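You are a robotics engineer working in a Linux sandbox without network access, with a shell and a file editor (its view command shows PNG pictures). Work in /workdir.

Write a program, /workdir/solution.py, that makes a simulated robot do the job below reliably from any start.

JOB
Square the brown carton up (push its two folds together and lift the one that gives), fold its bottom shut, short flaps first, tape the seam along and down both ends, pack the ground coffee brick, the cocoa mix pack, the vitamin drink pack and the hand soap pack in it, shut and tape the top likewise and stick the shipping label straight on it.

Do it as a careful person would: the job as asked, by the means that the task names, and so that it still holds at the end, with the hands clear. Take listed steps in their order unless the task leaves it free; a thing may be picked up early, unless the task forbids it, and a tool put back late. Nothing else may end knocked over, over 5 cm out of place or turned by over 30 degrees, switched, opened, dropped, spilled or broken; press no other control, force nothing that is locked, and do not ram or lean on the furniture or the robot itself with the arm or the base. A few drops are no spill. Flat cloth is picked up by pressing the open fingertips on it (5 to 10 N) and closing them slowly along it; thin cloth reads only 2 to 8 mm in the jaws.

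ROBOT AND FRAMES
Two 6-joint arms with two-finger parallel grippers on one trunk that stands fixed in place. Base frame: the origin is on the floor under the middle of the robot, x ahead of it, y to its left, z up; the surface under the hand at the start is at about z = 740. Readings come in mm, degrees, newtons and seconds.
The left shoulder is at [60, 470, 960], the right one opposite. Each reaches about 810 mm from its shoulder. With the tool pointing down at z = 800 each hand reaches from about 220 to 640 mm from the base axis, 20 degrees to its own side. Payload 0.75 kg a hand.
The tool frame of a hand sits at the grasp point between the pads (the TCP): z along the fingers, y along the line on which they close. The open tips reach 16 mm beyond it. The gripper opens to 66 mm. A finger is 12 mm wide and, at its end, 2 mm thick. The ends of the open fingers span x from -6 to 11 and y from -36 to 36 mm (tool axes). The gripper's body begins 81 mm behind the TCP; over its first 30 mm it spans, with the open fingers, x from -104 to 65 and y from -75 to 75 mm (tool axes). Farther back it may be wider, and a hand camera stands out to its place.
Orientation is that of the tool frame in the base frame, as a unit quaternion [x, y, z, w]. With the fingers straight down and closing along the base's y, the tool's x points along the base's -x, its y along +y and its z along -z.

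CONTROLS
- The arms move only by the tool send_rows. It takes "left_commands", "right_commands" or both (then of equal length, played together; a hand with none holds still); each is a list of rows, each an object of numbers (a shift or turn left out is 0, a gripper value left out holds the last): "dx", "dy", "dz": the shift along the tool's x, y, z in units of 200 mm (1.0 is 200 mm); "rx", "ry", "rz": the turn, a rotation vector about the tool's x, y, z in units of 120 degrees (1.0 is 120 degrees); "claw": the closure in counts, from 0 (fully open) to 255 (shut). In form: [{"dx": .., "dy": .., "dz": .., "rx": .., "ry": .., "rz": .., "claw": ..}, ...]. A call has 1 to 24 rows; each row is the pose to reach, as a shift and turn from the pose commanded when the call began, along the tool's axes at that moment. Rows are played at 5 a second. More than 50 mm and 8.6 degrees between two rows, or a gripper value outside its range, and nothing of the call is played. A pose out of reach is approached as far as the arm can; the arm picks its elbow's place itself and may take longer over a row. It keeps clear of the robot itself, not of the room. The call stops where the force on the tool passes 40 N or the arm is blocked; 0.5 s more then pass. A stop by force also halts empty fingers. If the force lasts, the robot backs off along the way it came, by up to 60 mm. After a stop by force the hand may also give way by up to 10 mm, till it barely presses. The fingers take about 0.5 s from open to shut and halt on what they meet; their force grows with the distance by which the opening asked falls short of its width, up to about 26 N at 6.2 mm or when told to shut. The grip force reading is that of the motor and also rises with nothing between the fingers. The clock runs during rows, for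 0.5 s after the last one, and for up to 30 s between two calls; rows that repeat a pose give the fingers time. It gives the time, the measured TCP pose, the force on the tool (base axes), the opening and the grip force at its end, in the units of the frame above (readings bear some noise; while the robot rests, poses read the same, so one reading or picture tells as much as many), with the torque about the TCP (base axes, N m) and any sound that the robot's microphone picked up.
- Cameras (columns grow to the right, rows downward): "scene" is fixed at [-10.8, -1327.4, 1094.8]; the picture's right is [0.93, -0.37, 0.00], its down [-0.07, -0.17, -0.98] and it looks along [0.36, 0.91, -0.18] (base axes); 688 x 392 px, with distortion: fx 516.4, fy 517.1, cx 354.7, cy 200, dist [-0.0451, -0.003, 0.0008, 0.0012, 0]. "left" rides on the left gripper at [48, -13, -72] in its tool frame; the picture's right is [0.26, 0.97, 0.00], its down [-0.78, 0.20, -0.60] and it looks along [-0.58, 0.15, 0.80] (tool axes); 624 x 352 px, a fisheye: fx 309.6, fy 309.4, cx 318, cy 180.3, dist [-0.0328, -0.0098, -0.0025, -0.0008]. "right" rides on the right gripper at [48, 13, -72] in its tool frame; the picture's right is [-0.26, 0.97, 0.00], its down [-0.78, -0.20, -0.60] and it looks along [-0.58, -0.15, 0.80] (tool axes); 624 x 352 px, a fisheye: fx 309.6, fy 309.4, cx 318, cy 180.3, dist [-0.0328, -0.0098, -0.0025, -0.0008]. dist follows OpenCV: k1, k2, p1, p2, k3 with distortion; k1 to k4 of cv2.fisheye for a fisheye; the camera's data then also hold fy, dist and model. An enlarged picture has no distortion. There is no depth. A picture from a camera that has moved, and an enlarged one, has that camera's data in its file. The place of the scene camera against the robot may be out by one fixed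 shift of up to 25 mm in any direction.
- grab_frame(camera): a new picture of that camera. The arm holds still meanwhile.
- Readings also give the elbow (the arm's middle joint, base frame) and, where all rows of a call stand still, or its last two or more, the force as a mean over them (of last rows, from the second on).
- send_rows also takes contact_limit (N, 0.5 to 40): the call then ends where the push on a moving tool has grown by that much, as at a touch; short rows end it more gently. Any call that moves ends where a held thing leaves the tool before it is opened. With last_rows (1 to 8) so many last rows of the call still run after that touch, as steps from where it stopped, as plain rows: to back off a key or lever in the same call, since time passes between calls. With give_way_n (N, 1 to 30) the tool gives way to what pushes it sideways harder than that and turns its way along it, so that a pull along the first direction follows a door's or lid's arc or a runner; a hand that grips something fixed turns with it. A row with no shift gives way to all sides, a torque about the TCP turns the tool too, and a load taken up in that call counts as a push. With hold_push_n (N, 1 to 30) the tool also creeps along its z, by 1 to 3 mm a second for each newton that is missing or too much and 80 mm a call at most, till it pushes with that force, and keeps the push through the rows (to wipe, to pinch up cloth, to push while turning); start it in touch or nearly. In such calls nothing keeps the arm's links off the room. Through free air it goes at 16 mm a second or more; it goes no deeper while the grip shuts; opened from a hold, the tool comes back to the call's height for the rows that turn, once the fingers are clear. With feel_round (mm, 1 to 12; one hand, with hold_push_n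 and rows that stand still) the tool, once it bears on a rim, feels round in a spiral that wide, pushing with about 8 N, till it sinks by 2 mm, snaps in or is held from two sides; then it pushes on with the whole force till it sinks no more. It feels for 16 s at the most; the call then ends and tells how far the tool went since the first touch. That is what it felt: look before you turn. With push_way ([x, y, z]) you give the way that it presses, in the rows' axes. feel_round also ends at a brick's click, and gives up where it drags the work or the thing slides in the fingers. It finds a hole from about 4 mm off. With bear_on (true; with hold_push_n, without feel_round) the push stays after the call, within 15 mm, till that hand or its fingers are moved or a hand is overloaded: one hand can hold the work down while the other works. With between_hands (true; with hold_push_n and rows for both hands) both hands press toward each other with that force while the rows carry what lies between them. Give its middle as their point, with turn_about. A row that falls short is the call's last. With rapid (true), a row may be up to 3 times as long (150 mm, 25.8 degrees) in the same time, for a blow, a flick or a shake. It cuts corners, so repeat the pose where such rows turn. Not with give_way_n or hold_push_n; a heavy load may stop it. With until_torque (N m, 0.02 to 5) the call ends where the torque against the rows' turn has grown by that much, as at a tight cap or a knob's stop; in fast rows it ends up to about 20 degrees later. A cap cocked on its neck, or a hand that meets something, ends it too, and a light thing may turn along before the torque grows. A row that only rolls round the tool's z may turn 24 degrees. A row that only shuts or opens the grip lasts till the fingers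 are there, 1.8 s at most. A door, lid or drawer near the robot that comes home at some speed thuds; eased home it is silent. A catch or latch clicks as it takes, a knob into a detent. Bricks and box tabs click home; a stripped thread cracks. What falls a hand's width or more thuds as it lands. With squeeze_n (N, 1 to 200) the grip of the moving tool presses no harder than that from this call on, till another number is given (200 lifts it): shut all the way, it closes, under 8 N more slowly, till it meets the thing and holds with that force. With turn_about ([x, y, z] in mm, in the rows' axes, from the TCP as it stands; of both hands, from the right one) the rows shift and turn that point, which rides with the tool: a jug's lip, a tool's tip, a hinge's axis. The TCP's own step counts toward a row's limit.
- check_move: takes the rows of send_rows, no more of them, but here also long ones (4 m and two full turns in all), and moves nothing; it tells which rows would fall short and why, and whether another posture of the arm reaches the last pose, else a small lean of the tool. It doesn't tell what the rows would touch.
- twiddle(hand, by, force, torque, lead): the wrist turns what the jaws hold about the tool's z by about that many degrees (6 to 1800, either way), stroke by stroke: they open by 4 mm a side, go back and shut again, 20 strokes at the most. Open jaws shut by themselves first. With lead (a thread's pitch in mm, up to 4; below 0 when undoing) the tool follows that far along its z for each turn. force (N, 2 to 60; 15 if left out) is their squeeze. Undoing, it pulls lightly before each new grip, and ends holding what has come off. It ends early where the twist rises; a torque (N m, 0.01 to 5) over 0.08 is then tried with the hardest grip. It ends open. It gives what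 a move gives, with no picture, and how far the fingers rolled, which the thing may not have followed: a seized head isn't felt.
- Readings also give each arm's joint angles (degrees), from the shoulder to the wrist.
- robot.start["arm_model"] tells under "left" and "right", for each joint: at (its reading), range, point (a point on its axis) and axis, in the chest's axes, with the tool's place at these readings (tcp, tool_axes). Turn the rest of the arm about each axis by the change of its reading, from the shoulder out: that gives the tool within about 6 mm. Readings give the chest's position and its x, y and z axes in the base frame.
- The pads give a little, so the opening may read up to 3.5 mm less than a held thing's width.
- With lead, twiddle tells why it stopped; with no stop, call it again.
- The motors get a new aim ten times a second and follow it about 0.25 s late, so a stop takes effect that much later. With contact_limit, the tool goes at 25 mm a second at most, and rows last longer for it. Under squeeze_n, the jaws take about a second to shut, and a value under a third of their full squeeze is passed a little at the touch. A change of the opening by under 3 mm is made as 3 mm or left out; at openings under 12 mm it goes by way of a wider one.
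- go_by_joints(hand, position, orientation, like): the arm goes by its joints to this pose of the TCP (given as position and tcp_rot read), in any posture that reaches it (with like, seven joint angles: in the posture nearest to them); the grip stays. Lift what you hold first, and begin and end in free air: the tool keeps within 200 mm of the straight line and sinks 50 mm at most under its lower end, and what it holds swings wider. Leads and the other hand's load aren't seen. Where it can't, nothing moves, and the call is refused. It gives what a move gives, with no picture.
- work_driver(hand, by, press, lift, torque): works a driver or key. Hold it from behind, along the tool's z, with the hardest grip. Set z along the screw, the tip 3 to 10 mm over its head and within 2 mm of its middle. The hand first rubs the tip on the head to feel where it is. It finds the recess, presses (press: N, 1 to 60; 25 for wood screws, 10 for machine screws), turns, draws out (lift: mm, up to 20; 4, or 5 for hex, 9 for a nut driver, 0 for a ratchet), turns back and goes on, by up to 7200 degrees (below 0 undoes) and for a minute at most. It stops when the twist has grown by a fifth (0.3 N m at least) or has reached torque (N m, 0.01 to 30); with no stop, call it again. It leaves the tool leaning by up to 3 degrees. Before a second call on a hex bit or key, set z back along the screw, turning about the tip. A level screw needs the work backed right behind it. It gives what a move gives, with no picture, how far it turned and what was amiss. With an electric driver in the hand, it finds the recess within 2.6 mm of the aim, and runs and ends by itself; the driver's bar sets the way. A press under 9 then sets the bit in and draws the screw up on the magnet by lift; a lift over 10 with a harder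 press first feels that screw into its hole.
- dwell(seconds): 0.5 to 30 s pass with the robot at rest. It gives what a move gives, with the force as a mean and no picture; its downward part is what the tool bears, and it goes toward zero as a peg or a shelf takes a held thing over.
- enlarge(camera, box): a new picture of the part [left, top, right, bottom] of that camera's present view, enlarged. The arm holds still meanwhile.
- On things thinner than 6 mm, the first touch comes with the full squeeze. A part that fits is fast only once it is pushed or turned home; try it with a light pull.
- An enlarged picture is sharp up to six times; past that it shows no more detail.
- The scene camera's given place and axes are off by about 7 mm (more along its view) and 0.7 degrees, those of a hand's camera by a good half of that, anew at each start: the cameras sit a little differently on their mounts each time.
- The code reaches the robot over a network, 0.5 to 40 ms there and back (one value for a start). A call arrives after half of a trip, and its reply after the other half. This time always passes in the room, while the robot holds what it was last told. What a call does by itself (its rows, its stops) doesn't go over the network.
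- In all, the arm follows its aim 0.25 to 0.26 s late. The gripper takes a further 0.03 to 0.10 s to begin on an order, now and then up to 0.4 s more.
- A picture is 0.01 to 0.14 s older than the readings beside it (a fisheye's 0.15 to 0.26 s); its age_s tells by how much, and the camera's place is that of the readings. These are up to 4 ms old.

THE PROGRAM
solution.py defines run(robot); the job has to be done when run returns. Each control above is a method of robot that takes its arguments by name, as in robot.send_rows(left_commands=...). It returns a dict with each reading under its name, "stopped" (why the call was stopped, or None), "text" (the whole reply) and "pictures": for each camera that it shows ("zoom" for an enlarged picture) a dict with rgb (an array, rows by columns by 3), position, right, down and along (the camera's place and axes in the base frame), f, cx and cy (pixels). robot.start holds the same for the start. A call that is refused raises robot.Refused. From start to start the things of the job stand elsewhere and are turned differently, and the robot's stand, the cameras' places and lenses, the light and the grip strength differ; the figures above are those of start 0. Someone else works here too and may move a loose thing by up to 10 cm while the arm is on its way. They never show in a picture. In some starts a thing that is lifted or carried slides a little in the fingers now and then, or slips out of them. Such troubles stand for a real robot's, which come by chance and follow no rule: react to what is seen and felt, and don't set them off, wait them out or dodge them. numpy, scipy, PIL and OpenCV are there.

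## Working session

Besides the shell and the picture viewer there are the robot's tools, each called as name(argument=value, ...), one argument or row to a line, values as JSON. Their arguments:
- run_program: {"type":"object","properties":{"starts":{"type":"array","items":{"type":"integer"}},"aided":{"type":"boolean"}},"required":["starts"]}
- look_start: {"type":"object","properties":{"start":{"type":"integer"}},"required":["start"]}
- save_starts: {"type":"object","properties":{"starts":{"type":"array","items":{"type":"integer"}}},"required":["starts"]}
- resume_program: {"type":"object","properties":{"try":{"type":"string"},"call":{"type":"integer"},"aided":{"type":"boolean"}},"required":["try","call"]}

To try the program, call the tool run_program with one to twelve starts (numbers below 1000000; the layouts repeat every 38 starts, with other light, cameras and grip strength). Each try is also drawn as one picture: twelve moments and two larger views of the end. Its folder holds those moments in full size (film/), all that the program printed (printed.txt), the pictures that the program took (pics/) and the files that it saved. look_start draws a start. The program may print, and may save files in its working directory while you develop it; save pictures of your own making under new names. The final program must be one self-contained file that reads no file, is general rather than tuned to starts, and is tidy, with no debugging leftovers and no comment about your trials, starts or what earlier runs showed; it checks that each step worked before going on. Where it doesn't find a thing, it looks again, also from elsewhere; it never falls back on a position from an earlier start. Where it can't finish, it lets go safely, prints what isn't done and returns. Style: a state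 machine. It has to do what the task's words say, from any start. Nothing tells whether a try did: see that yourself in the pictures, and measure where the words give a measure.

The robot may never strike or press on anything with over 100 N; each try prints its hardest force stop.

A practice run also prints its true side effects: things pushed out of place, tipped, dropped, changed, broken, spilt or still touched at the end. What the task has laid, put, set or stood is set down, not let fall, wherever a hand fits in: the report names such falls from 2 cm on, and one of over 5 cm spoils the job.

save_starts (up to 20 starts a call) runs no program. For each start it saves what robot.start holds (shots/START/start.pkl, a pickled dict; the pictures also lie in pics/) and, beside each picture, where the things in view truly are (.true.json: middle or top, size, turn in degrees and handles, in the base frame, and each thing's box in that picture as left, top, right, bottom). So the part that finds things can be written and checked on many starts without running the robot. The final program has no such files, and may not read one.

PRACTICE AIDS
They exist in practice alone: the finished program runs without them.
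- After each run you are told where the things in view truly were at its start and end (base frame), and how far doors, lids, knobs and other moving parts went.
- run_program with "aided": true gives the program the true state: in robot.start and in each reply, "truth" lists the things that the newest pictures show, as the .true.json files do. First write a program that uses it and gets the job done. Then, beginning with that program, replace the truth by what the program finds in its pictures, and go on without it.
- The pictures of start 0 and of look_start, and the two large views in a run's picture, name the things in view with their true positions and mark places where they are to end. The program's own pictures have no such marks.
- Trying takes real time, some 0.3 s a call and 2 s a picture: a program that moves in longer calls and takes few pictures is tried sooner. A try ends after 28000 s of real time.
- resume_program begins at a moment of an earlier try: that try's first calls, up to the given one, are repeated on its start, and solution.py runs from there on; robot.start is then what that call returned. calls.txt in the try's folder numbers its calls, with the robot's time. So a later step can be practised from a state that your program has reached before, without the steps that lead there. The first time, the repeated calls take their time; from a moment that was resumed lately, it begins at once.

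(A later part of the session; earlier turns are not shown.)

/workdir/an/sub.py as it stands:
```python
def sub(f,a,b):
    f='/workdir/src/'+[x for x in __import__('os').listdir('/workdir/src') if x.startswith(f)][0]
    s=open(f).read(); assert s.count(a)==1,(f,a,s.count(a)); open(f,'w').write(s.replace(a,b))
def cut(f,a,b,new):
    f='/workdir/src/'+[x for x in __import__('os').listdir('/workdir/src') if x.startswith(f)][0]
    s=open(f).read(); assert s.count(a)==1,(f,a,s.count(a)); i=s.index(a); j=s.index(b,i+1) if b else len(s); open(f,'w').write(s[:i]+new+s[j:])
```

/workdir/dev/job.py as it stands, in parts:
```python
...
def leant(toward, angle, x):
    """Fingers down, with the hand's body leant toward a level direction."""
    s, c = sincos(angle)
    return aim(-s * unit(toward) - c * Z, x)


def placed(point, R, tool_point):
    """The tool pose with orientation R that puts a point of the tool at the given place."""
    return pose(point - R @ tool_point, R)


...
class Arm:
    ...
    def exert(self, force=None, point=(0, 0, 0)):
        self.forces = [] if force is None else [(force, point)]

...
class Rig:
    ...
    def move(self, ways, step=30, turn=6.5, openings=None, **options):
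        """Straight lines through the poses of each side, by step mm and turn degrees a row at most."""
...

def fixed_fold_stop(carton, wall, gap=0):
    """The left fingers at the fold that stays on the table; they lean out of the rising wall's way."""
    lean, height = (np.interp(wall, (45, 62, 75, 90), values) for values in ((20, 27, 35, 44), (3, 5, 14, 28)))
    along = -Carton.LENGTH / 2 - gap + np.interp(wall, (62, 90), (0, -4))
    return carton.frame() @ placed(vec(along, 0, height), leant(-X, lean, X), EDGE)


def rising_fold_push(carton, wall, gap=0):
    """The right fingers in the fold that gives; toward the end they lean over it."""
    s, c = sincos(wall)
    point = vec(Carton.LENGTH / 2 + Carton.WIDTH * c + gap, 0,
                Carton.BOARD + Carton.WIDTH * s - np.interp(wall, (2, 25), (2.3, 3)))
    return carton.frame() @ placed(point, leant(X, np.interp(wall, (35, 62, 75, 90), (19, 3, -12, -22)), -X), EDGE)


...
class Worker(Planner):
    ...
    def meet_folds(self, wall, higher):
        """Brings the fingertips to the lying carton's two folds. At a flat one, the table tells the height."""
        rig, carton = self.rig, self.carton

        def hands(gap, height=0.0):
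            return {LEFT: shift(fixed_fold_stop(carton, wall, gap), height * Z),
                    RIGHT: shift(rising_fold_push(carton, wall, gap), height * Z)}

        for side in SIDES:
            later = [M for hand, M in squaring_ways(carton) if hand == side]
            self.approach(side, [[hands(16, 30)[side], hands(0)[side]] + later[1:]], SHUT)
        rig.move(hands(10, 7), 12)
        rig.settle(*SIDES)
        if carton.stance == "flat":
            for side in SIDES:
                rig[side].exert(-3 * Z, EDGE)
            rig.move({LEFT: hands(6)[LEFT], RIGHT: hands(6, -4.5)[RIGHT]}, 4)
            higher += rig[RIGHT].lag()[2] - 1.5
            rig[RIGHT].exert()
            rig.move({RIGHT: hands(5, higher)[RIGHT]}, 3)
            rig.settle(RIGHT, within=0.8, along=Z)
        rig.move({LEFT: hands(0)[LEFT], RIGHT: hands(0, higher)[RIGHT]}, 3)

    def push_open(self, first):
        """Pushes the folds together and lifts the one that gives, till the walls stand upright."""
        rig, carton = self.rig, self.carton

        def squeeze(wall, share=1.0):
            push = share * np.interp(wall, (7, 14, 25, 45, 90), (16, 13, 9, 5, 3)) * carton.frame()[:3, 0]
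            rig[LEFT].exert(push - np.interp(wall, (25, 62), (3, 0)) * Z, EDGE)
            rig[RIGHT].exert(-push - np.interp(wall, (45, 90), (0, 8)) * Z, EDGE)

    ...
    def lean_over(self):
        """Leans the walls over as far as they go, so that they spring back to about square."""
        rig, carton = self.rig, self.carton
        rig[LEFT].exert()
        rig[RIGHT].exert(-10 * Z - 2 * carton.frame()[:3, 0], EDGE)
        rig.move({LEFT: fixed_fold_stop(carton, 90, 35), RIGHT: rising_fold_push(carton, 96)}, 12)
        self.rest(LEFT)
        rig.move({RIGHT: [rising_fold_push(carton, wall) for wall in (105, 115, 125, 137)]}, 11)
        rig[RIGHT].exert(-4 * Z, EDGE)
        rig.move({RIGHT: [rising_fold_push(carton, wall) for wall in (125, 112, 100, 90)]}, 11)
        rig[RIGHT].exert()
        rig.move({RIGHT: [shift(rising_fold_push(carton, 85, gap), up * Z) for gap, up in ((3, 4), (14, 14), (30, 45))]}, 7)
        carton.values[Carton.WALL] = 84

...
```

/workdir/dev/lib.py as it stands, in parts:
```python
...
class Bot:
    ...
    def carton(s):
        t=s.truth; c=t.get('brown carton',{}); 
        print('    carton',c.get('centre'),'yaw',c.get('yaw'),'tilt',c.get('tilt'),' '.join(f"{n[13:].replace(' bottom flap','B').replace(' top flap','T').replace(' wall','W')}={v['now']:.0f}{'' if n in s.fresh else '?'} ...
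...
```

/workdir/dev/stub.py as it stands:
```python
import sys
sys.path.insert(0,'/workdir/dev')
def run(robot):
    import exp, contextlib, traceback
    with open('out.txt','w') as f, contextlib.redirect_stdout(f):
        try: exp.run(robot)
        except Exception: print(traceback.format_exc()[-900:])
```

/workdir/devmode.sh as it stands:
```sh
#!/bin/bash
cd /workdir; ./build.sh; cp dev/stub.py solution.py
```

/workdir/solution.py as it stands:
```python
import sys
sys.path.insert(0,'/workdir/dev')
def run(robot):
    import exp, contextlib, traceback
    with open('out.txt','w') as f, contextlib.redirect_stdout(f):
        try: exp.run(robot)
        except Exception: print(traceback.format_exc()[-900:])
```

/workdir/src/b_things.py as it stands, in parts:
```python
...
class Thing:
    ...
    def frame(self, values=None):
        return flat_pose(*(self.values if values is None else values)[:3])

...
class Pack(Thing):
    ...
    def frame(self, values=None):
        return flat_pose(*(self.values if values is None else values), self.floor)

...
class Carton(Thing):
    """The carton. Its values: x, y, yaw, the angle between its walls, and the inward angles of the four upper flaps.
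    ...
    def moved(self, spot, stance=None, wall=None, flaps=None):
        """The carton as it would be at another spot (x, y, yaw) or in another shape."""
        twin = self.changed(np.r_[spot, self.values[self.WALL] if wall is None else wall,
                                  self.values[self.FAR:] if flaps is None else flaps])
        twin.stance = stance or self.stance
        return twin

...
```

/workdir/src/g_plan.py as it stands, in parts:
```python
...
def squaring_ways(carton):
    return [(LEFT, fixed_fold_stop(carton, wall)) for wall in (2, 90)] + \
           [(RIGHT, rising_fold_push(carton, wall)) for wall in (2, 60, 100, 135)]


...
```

View /workdir/pics/s.png

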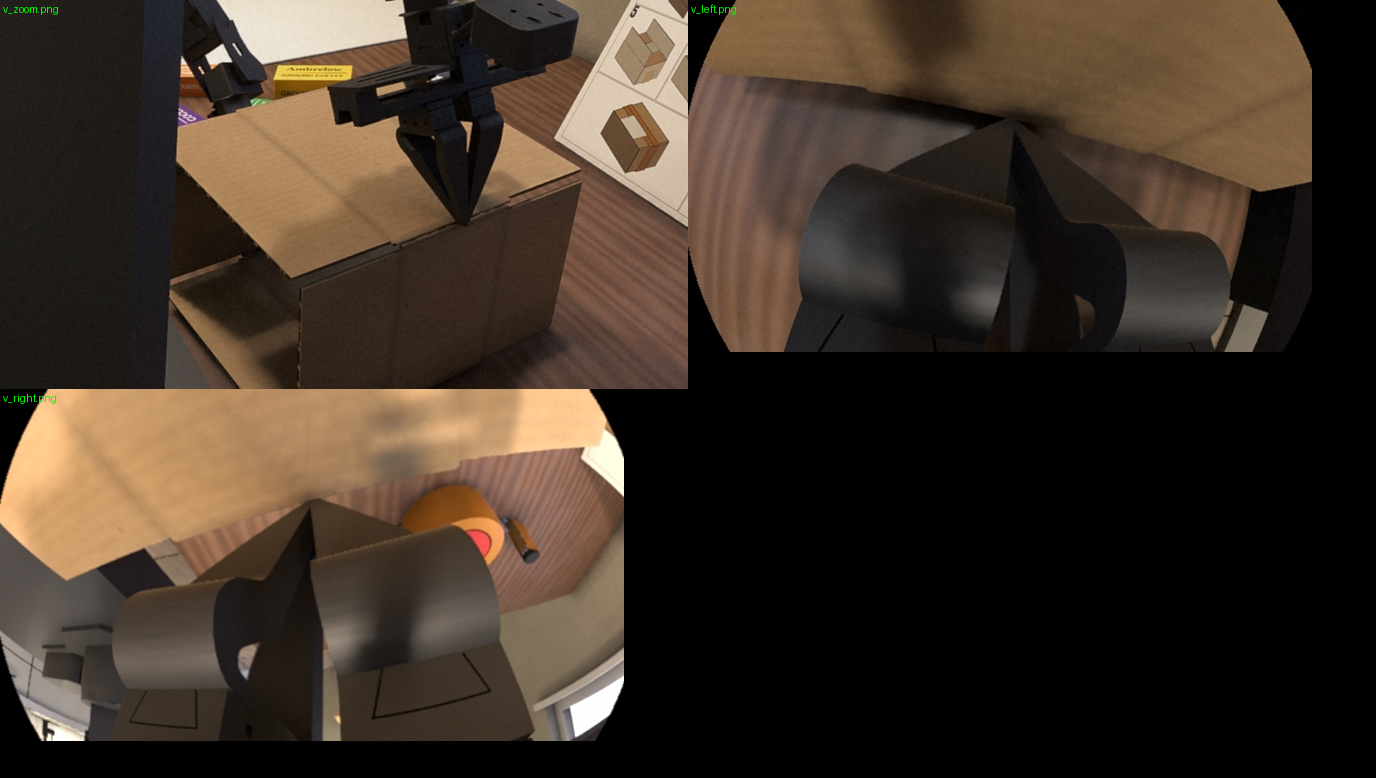

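```bash
cd /workdir && python3 - <<'EOF'
import sys; sys.path.insert(0,'an')
from sub import *
cut('e','def fixed_fold_stop(','def rising_fold_push(','''def fixed_fold_stop(carton, wall, gap=0):
    """The left fingers at the fold that stays on the table; they lean, and at last draw, out of the rising wall's way."""
    lean, height, away = (np.interp(wall, (45, 62, 83, 90, 100), values) for values in
                          ((20, 27, 36, 37, 40), (3, 3, 3, 6, 25), (0, 0, 0, 14, 40)))
    return carton.frame() @ placed(vec(-Carton.LENGTH / 2 - gap - away, 0, height), leant(-X, lean, X), EDGE)


''')
sub('h','''rig[LEFT].exert(push - np.interp(wall, (25, 62), (3, 0)) * Z, EDGE)
            rig[RIGHT].exert(-push - np.interp(wall, (45, 90), (0, 8)) * Z, EDGE)''','''rig[LEFT].exert(push - np.interp(wall, (25, 62), (3, 1)) * Z, EDGE)
            rig[RIGHT].exert(-push - np.interp(wall, (45, 90), (0, 9)) * Z, EDGE)''')
sub('h','LEFT: fixed_fold_stop(carton, 90, 35), RIGHT','LEFT: fixed_fold_stop(carton, 100), RIGHT')
sub('h','''        for side in SIDES:
            later = [M for hand, M in squaring_ways(carton) if hand == side]
''','''        offset = (self.squaring_spot[:2] - carton.values[:2]) @ carton.frame()[:2, 0]
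        home = carton.moved(carton.values[:3] + offset * (carton.stance == "tube") * np.r_[carton.frame()[:2, 0], 0])
        for side in SIDES:
            later = [M for hand, M in squaring_ways(home) if hand == side]
''')
sub('h','''        rig.move({LEFT: hands(0)[LEFT], RIGHT: hands(0, higher)[RIGHT]}, 3)
''','''        rig.move({LEFT: hands(0)[LEFT], RIGHT: hands(0, higher)[RIGHT]}, 3)
        if carton.stance == "tube":
            carton.values = home.values
            rig.move(hands(0), 8)
''')
sub('h','''At a flat one, the table tells the height."""''','''At a flat one, the table tells the height;
        one that is partly open is pushed back to the squaring spot."""''')
EOF
grep -n "def moved" -A8 src/b_things.py; grep -n "squaring_ways\|fixed_fold_stop" src/g_plan.py; ./devmode.sh
```

```text
207:    def moved(self, spot, stance=None, wall=None, flaps=None):
208-        """The carton as it would be at another spot (x, y, yaw) or in another shape."""
209-        twin = self.changed(np.r_[spot, self.values[self.WALL] if wall is None else wall,
210-                                  self.values[self.FAR:] if flaps is None else flaps])
211-        twin.stance = stance or self.stance
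212-        return twin
213-
214-    def centred(self, middle, yaw):
215-        """The flat carton with the middle of its outline at this place."""
7:def squaring_ways(carton):
8:    return [(LEFT, fixed_fold_stop(carton, wall)) for wall in (2, 90)] + \
55:            return self.awkwardness(squaring_ways(carton), [footprint(carton), leaning]) + self.overhang(carton, -50)
2772 dev/job.py
```

resume_program(
  try="116_start47",
  call=116,
  aided=true,
)

```text
start 47: the program ran to its end; ended at 260 s after 33 calls; force stops 0; side effects: none; picture: runs/119_start47/film.png
truly, at the start (base frame, mm): brown carton middle [468.0, -40.0, 742.0], turned -77.0 degrees; ground coffee brick middle [324.0, 148.0, 760.0], turned -87.0 degrees; brown carton inside top [425.0, -50.0, 818.0], turned -77.0 degrees; cocoa mix pack middle [317.0, 331.0, 758.0], turned 101.0 degrees; vitamin drink pack middle [435.0, 164.0, 755.0], turned -99.0 degrees; hand soap pack middle [412.0, 307.0, 755.0], turned -136.0 degrees; shipping label middle [552.0, 178.0, 815.0], turned -72.0 degrees; brown carton left bottom flap middle [378.0, -25.0, 748.0], turned to 0.0 degrees (shut 90.0, open 0.0); brown carton front bottom flap middle [381.0, -60.0, 742.0], turned to 0.0 degrees (shut 90.0, open 0.0); brown carton left wall middle [460.0, -6.0, 748.0], turned to 2.0 degrees (shut 90.0, open 0.0); label feeder middle [576.0, 187.0, 777.0], turned -72.0 degrees; brown carton back bottom flap middle [415.0, -206.0, 751.0], turned to 0.0 degrees (shut 90.0, open 0.0); brown carton right bottom flap middle [426.0, -239.0, 744.0], turned to -0.0 degrees (shut 90.0, open 0.0); brown carton left top flap middle [543.0, 13.0, 748.0], turned to 0.0 degrees (shut 90.0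, open 0.0); brown carton back wall middle [501.0, -186.0, 751.0], turned to 178.0 degrees (shut 90.0, open 0.0); brown carton front top flap middle [555.0, -21.0, 742.0], turned to 0.0 degrees (shut 90.0, open 0.0)
truly, at the end (base frame, mm): brown carton middle [346.0, -92.0, 742.0], turned -84.0 degrees; ground coffee brick middle [522.0, 360.0, 760.0], turned -30.0 degrees; cocoa mix pack middle [317.0, 331.0, 758.0], turned 101.0 degrees; vitamin drink pack middle [400.0, 466.0, 755.0], turned -29.0 degrees; hand soap pack middle [412.0, 307.0, 755.0], turned -136.0 degrees; shipping label middle [552.0, 178.0, 815.0], turned -72.0 degrees; brown carton back bottom flap middle [261.0, -133.0, 892.0], turned to 0.0 degrees (shut 90.0, open 0.0); brown carton back wall middle [350.0, -124.0, 892.0], turned to 102.6 degrees (shut 90.0, open 0.0); brown carton right bottom flap middle [274.0, -228.0, 816.0], turned to -0.0 degrees (shut 90.0, open 0.0); brown carton back top flap middle [438.0, -116.0, 892.0], turned to 0.0 degrees (shut 90.0, open 0.0); brown carton right wall middle [359.0, -220.0, 817.0], turned to 77.4 degrees (shut 90.0, open 0.0); brown carton left bottom flap middle [253.0, -5.0, 817.0], turned to 0.0 degrees (shut 90.0, open 0.0); brown carton right top flap middle [443.0, -211.0, 816.0], turned to -0.0 degrees (shut 90.0, open 0.0); brown carton left wall middle [337.0, 3.0, 817.0], turned to 77.4 degrees (shut 90.0, open 0.0); brown carton front bottom flap middle [258.0, -101.0, 742.0], turned to 0.1 degrees (shut 90.0, open 0.0); brown carton left top flap middle [422.0, 11.0, 817.0], turned to 0.0 degrees (shut 90.0, open 0.0)
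truly, parts that move: brown carton left bottom flap turns from 90 (shut) to 0 (open) degrees: 0 at the start, 0 to 0 on the way, 0 at the end; brown carton front bottom flap turns from 90 (shut) to 0 (open) degrees: 0 at the start, 0 to 0.1 on the way, 0.1 at the end; brown carton left wall turns from 90 (shut) to 0 (open) degrees: 2 at the start, 2 to 135 on the way, 77.4 at the end; brown carton back bottom flap turns from 90 (shut) to 0 (open) degrees: 0 at the start, 0 to 0 on the way, 0 at the end; brown carton right bottom flap turns from 90 (shut) to 0 (open) degrees: -0 at the start, -0 to -0 on the way, -0 at the end; brown carton left top flap turns from 90 (shut) to 0 (open) degrees: 0 at the start, 0 to 0 on the way, 0 at the end; brown carton back wall turns from 90 (shut) to 0 (open) degrees: 178 at the start, 45 to 178 on the way, 102.6 at the end; brown carton front top flap turns from 90 (shut) to 0 (open) degrees: 0 at the start, 0 to 0.1 on the way, 0.1 at the end
```

resume_program(
  try="116_start47",
  call=151,
  aided=true,
)

```text
start 47: the program ran to its end; ended at 308 s after 28 calls; force stops 1, the hardest at 40 N; side effects: none; picture: runs/120_start47/film.png
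truly, at the start (base frame, mm): brown carton middle [468.0, -40.0, 742.0], turned -77.0 degrees; ground coffee brick middle [324.0, 148.0, 760.0], turned -87.0 degrees; brown carton inside top [425.0, -50.0, 818.0], turned -77.0 degrees; cocoa mix pack middle [317.0, 331.0, 758.0], turned 101.0 degrees; vitamin drink pack middle [435.0, 164.0, 755.0], turned -99.0 degrees; hand soap pack middle [412.0, 307.0, 755.0], turned -136.0 degrees; shipping label middle [552.0, 178.0, 815.0], turned -72.0 degrees; brown carton left bottom flap middle [378.0, -25.0, 748.0], turned to 0.0 degrees (shut 90.0, open 0.0); brown carton front bottom flap middle [381.0, -60.0, 742.0], turned to 0.0 degrees (shut 90.0, open 0.0); brown carton left wall middle [460.0, -6.0, 748.0], turned to 2.0 degrees (shut 90.0, open 0.0); label feeder middle [576.0, 187.0, 777.0], turned -72.0 degrees; brown carton back bottom flap middle [415.0, -206.0, 751.0], turned to 0.0 degrees (shut 90.0, open 0.0); brown carton right bottom flap middle [426.0, -239.0, 744.0], turned to -0.0 degrees (shut 90.0, open 0.0); brown carton left top flap middle [543.0, 13.0, 748.0], turned to 0.0 degrees (shut 90.0, open 0.0); brown carton back wall middle [501.0, -186.0, 751.0], turned to 178.0 degrees (shut 90.0, open 0.0); brown carton front top flap middle [555.0, -21.0, 742.0], turned to 0.0 degrees (shut 90.0, open 0.0)
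truly, at the end (base frame, mm): brown carton middle [344.0, -103.0, 742.0], turned -84.0 degrees; ground coffee brick middle [522.0, 360.0, 760.0], turned -30.0 degrees; cocoa mix pack middle [317.0, 331.0, 758.0], turned 101.0 degrees; vitamin drink pack middle [400.0, 466.0, 755.0], turned -29.0 degrees; hand soap pack middle [412.0, 307.0, 755.0], turned -136.0 degrees; shipping label middle [552.0, 178.0, 815.0], turned -72.0 degrees; brown carton back bottom flap middle [259.0, -142.0, 892.0], turned to 0.0 degrees (shut 90.0, open 0.0); brown carton back wall middle [347.0, -133.0, 892.0], turned to 101.6 degrees (shut 90.0, open 0.0); brown carton right bottom flap middle [273.0, -238.0, 817.0], turned to -0.0 degrees (shut 90.0, open 0.0); brown carton back top flap middle [436.0, -123.0, 892.0], turned to 0.0 degrees (shut 90.0, open 0.0); brown carton right wall middle [358.0, -229.0, 817.0], turned to 78.4 degrees (shut 90.0, open 0.0); brown carton left bottom flap middle [250.0, -15.0, 818.0], turned to 0.0 degrees (shut 90.0, open 0.0); brown carton left wall middle [334.0, -6.0, 818.0], turned to 78.4 degrees (shut 90.0, open 0.0); brown carton right top flap middle [442.0, -220.0, 817.0], turned to -0.0 degrees (shut 90.0, open 0.0); brown carton front bottom flap middle [256.0, -112.0, 742.0], turned to 0.1 degrees (shut 90.0, open 0.0); brown carton left top flap middle [419.0, 2.0, 818.0], turned to 0.0 degrees (shut 90.0, open 0.0)
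truly, parts that move: brown carton left bottom flap turns from 90 (shut) to 0 (open) degrees: 0 at the start, 0 to 0 on the way, 0 at the end; brown carton front bottom flap turns from 90 (shut) to 0 (open) degrees: 0 at the start, 0 to 0.1 on the way, 0.1 at the end; brown carton left wall turns from 90 (shut) to 0 (open) degrees: 2 at the start, 2 to 135 on the way, 78.4 at the end; brown carton back bottom flap turns from 90 (shut) to 0 (open) degrees: 0 at the start, 0 to 0 on the way, 0 at the end; brown carton right bottom flap turns from 90 (shut) to 0 (open) degrees: -0 at the start, -0 to -0 on the way, -0 at the end; brown carton left top flap turns from 90 (shut) to 0 (open) degrees: 0 at the start, 0 to 0 on the way, 0 at the end; brown carton back wall turns from 90 (shut) to 0 (open) degrees: 178 at the start, 45 to 178 on the way, 101.6 at the end; brown carton front top flap turns from 90 (shut) to 0 (open) degrees: 0 at the start, 0 to 0.1 on the way, 0.1 at the end
```

```bash
cd /workdir && grep -v "see carton" runs/119_start47/out.txt | cut -c1-150 | tail -14; grep -v "see carton" runs/120_start47/out.txt | cut -c1-150
```

```text
  133 l[-118,3,1] lag[-1,3,1] F[1,3,0] w0 r[205,4,126] lag[-1,3,5] F[4,0,-2] w0  T[348,-92,743] yaw -84 tilt 0 lW56
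  134 l[-118,3,1] lag[-1,3,2] F[1,3,-2] w0 r[189,4,136] lag[1,4,3] F[7,-5,5] w0  T[347,-92,743] yaw -84 tilt 1 lW63
  135 l[-118,2,1] lag[-1,2,2] F[-1,2,0] w0 r[173,4,145] lag[1,4,3] F[6,-3,6] w0  T[347,-91,743] yaw -84 tilt 1 lW70
  136 l[-118,3,1] lag[-1,3,3] F[-3,1,-1] w0 r[156,4,151] lag[-1,4,4] F[6,-2,8] w0  T[347,-92,744] yaw -84 tilt 1 lW77
  137 l[-117,4,1] lag[0,4,3] F[-2,2,8] w0 r[133,4,156] lag[-3,4,4] F[6,-3,8] w0  T[348,-92,744] yaw -84 tilt 1 lW86
  138 l[-128,-1,1] lag[2,-1,0] F[4,1,-3] w0 r[113,4,157] lag[-5,4,3] F[5,-1,7] w0  T[348,-92,742] yaw -84 tilt 0 lW93
  139 l[-159,1,17] lag[-2,1,-2] F[4,2,-3] w0 r[97,4,155] lag[-5,4,2] F[3,-2,10] w0  T[348,-92,742] yaw -84 tilt 0 lW99
  140 l[-472,130,314] lag[-1,-1,-1] F[0,0,-2] w0  T[348,-92,742] yaw -84 tilt 0 lW99
  141 r[8,4,114] lag[0,4,8] F[12,-7,18] w0  T[348,-87,742] yaw -85 tilt 0 lW135
  142 r[116,2,157] lag[-2,2,4] F[-4,3,3] w0  T[346,-92,742] yaw -85 tilt 0 lW92
  143 r[160,3,203] lag[-1,2,5] F[-1,1,-2] w0  T[346,-92,742] yaw -84 tilt 0 lW77
143 t=252 CHECK_SQUARE
  149 insp 0.86 tube [346,-103,-85,82,0,0,0,0] err [0,-11,-1,5,0,0,0,0] 
149 t=260 STAND_UP
0.8 from /workdir/runs/116_start47/ck/0151_SQUARE_UP_t260.pkl
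151 t=260 SQUARE_UP
  152 l[-134,-1,31] lag[0,-1,1] F[1,1,2] w0  T[338,-28,742] yaw -84 tilt 0 lW34
  153 r[260,-1,111] lag[1,-1,0] F[0,0,2] w0  T[338,-28,742] yaw -84 tilt 0 lW34
  154 l[-127,0,9] lag[1,0,2] F[-3,-2,2] w0 r[253,1,89] lag[1,1,1] F[0,1,2] w0  T[338,-28,742] yaw -84 tilt 0 lW34
  155 l[-125,1,7] lag[2,1,0] F[-1,1,2] w0  T[338,-28,742] yaw -84 tilt 0 lW34
  156 l[-129,-2,5] lag[-1,-2,-2] F[2,2,-2] w0  T[338,-28,742] yaw -84 tilt 0 lW34
  157 l[-129,-2,6] lag[-1,-2,-1] F[2,0,-3] w0  T[338,-28,742] yaw -84 tilt 0 lW34
  158 l[-121,1,0] lag[-3,1,0] F[-4,-2,3] w0 r[243,0,82] lag[1,0,0] F[3,-3,2] w0  T[338,-28,742] yaw -84 tilt 0 lW33
  159 l[-120,1,1] lag[-2,1,1] F[-6,-3,1] w0 r[243,1,82] lag[1,1,1] F[1,4,-1] w0  T[345,-95,742] yaw -84 tilt 0 lW33
  160 l[-119,1,0] lag[-1,1,0] F[-9,-3,4] w0 r[243,1,84] lag[1,1,2] F[3,4,-1] w0  T[345,-96,742] yaw -84 tilt 0 lW34
  161 l[-118,1,0] lag[0,1,0] F[-14,-3,5] w0 r[243,1,85] lag[0,1,3] F[6,3,1] w0  T[345,-97,742] yaw -84 tilt 0 lW35
  162 l[-118,1,1] lag[0,1,1] F[-11,-2,8] w0 r[224,2,110] lag[0,2,5] F[7,-1,2] w0  T[345,-97,742] yaw -84 tilt 0 lW47
  163 l[-118,1,0] lag[0,1,1] F[-2,2,1] w0 r[205,2,127] lag[-2,2,6] F[5,-1,1] w0  T[346,-98,743] yaw -84 tilt 0 lW57
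  164 l[-118,1,1] lag[0,1,2] F[-1,2,-1] w0 r[190,2,136] lag[1,2,3] F[8,-2,9] w0  T[345,-98,743] yaw -84 tilt 1 lW63
  165 l[-118,2,1] lag[-1,2,2] F[1,2,-2] w0 r[173,2,145] lag[1,2,3] F[8,-5,11] w0  T[345,-97,743] yaw -84 tilt 1 lW71
  166 l[-118,2,1] lag[0,2,3] F[1,2,0] w0 r[156,2,151] lag[-1,2,4] F[6,-3,12] w0  T[346,-97,744] yaw -84 tilt 1 lW77
  167 l[-117,3,3] lag[0,3,5] F[-4,-1,1] w0 r[136,2,155] lag[0,2,3] F[6,-1,11] w0  T[346,-97,745] yaw -84 tilt 2 lW86
  168 l[-130,-2,1] lag[1,-2,0] F[4,1,-3] w0 r[115,2,157] lag[-3,2,3] F[4,-1,13] w0  T[346,-97,742] yaw -84 tilt 0 lW92
  169 l[-159,1,18] lag[-3,1,-2] F[4,2,-3] w0 r[98,2,155] lag[-4,2,2] F[2,-2,14] w0  T[346,-97,742] yaw -84 tilt 0 lW99
  170 l[-476,133,314] lag[0,2,-1] F[0,1,-3] w0  T[346,-97,742] yaw -84 tilt 0 lW99
  171 r[9,1,115] lag[1,1,8] F[12,-6,19] w0  T[346,-93,742] yaw -84 tilt 0 lW135
  172 r[117,-1,157] lag[-1,-1,3] F[-3,2,5] w0  T[344,-103,742] yaw -84 tilt 0 lW93
  173 r[162,-1,200] lag[1,-1,2] F[0,0,-2] w0  T[344,-103,742] yaw -84 tilt 0 lW93
173 t=301 CHECK_SQUARE
  179 insp 0.73 tube [344,-114,-84,83,0,0,0,0] err [0,-11,0,4,0,0,0,0] 
179 t=308 STAND_UP
```

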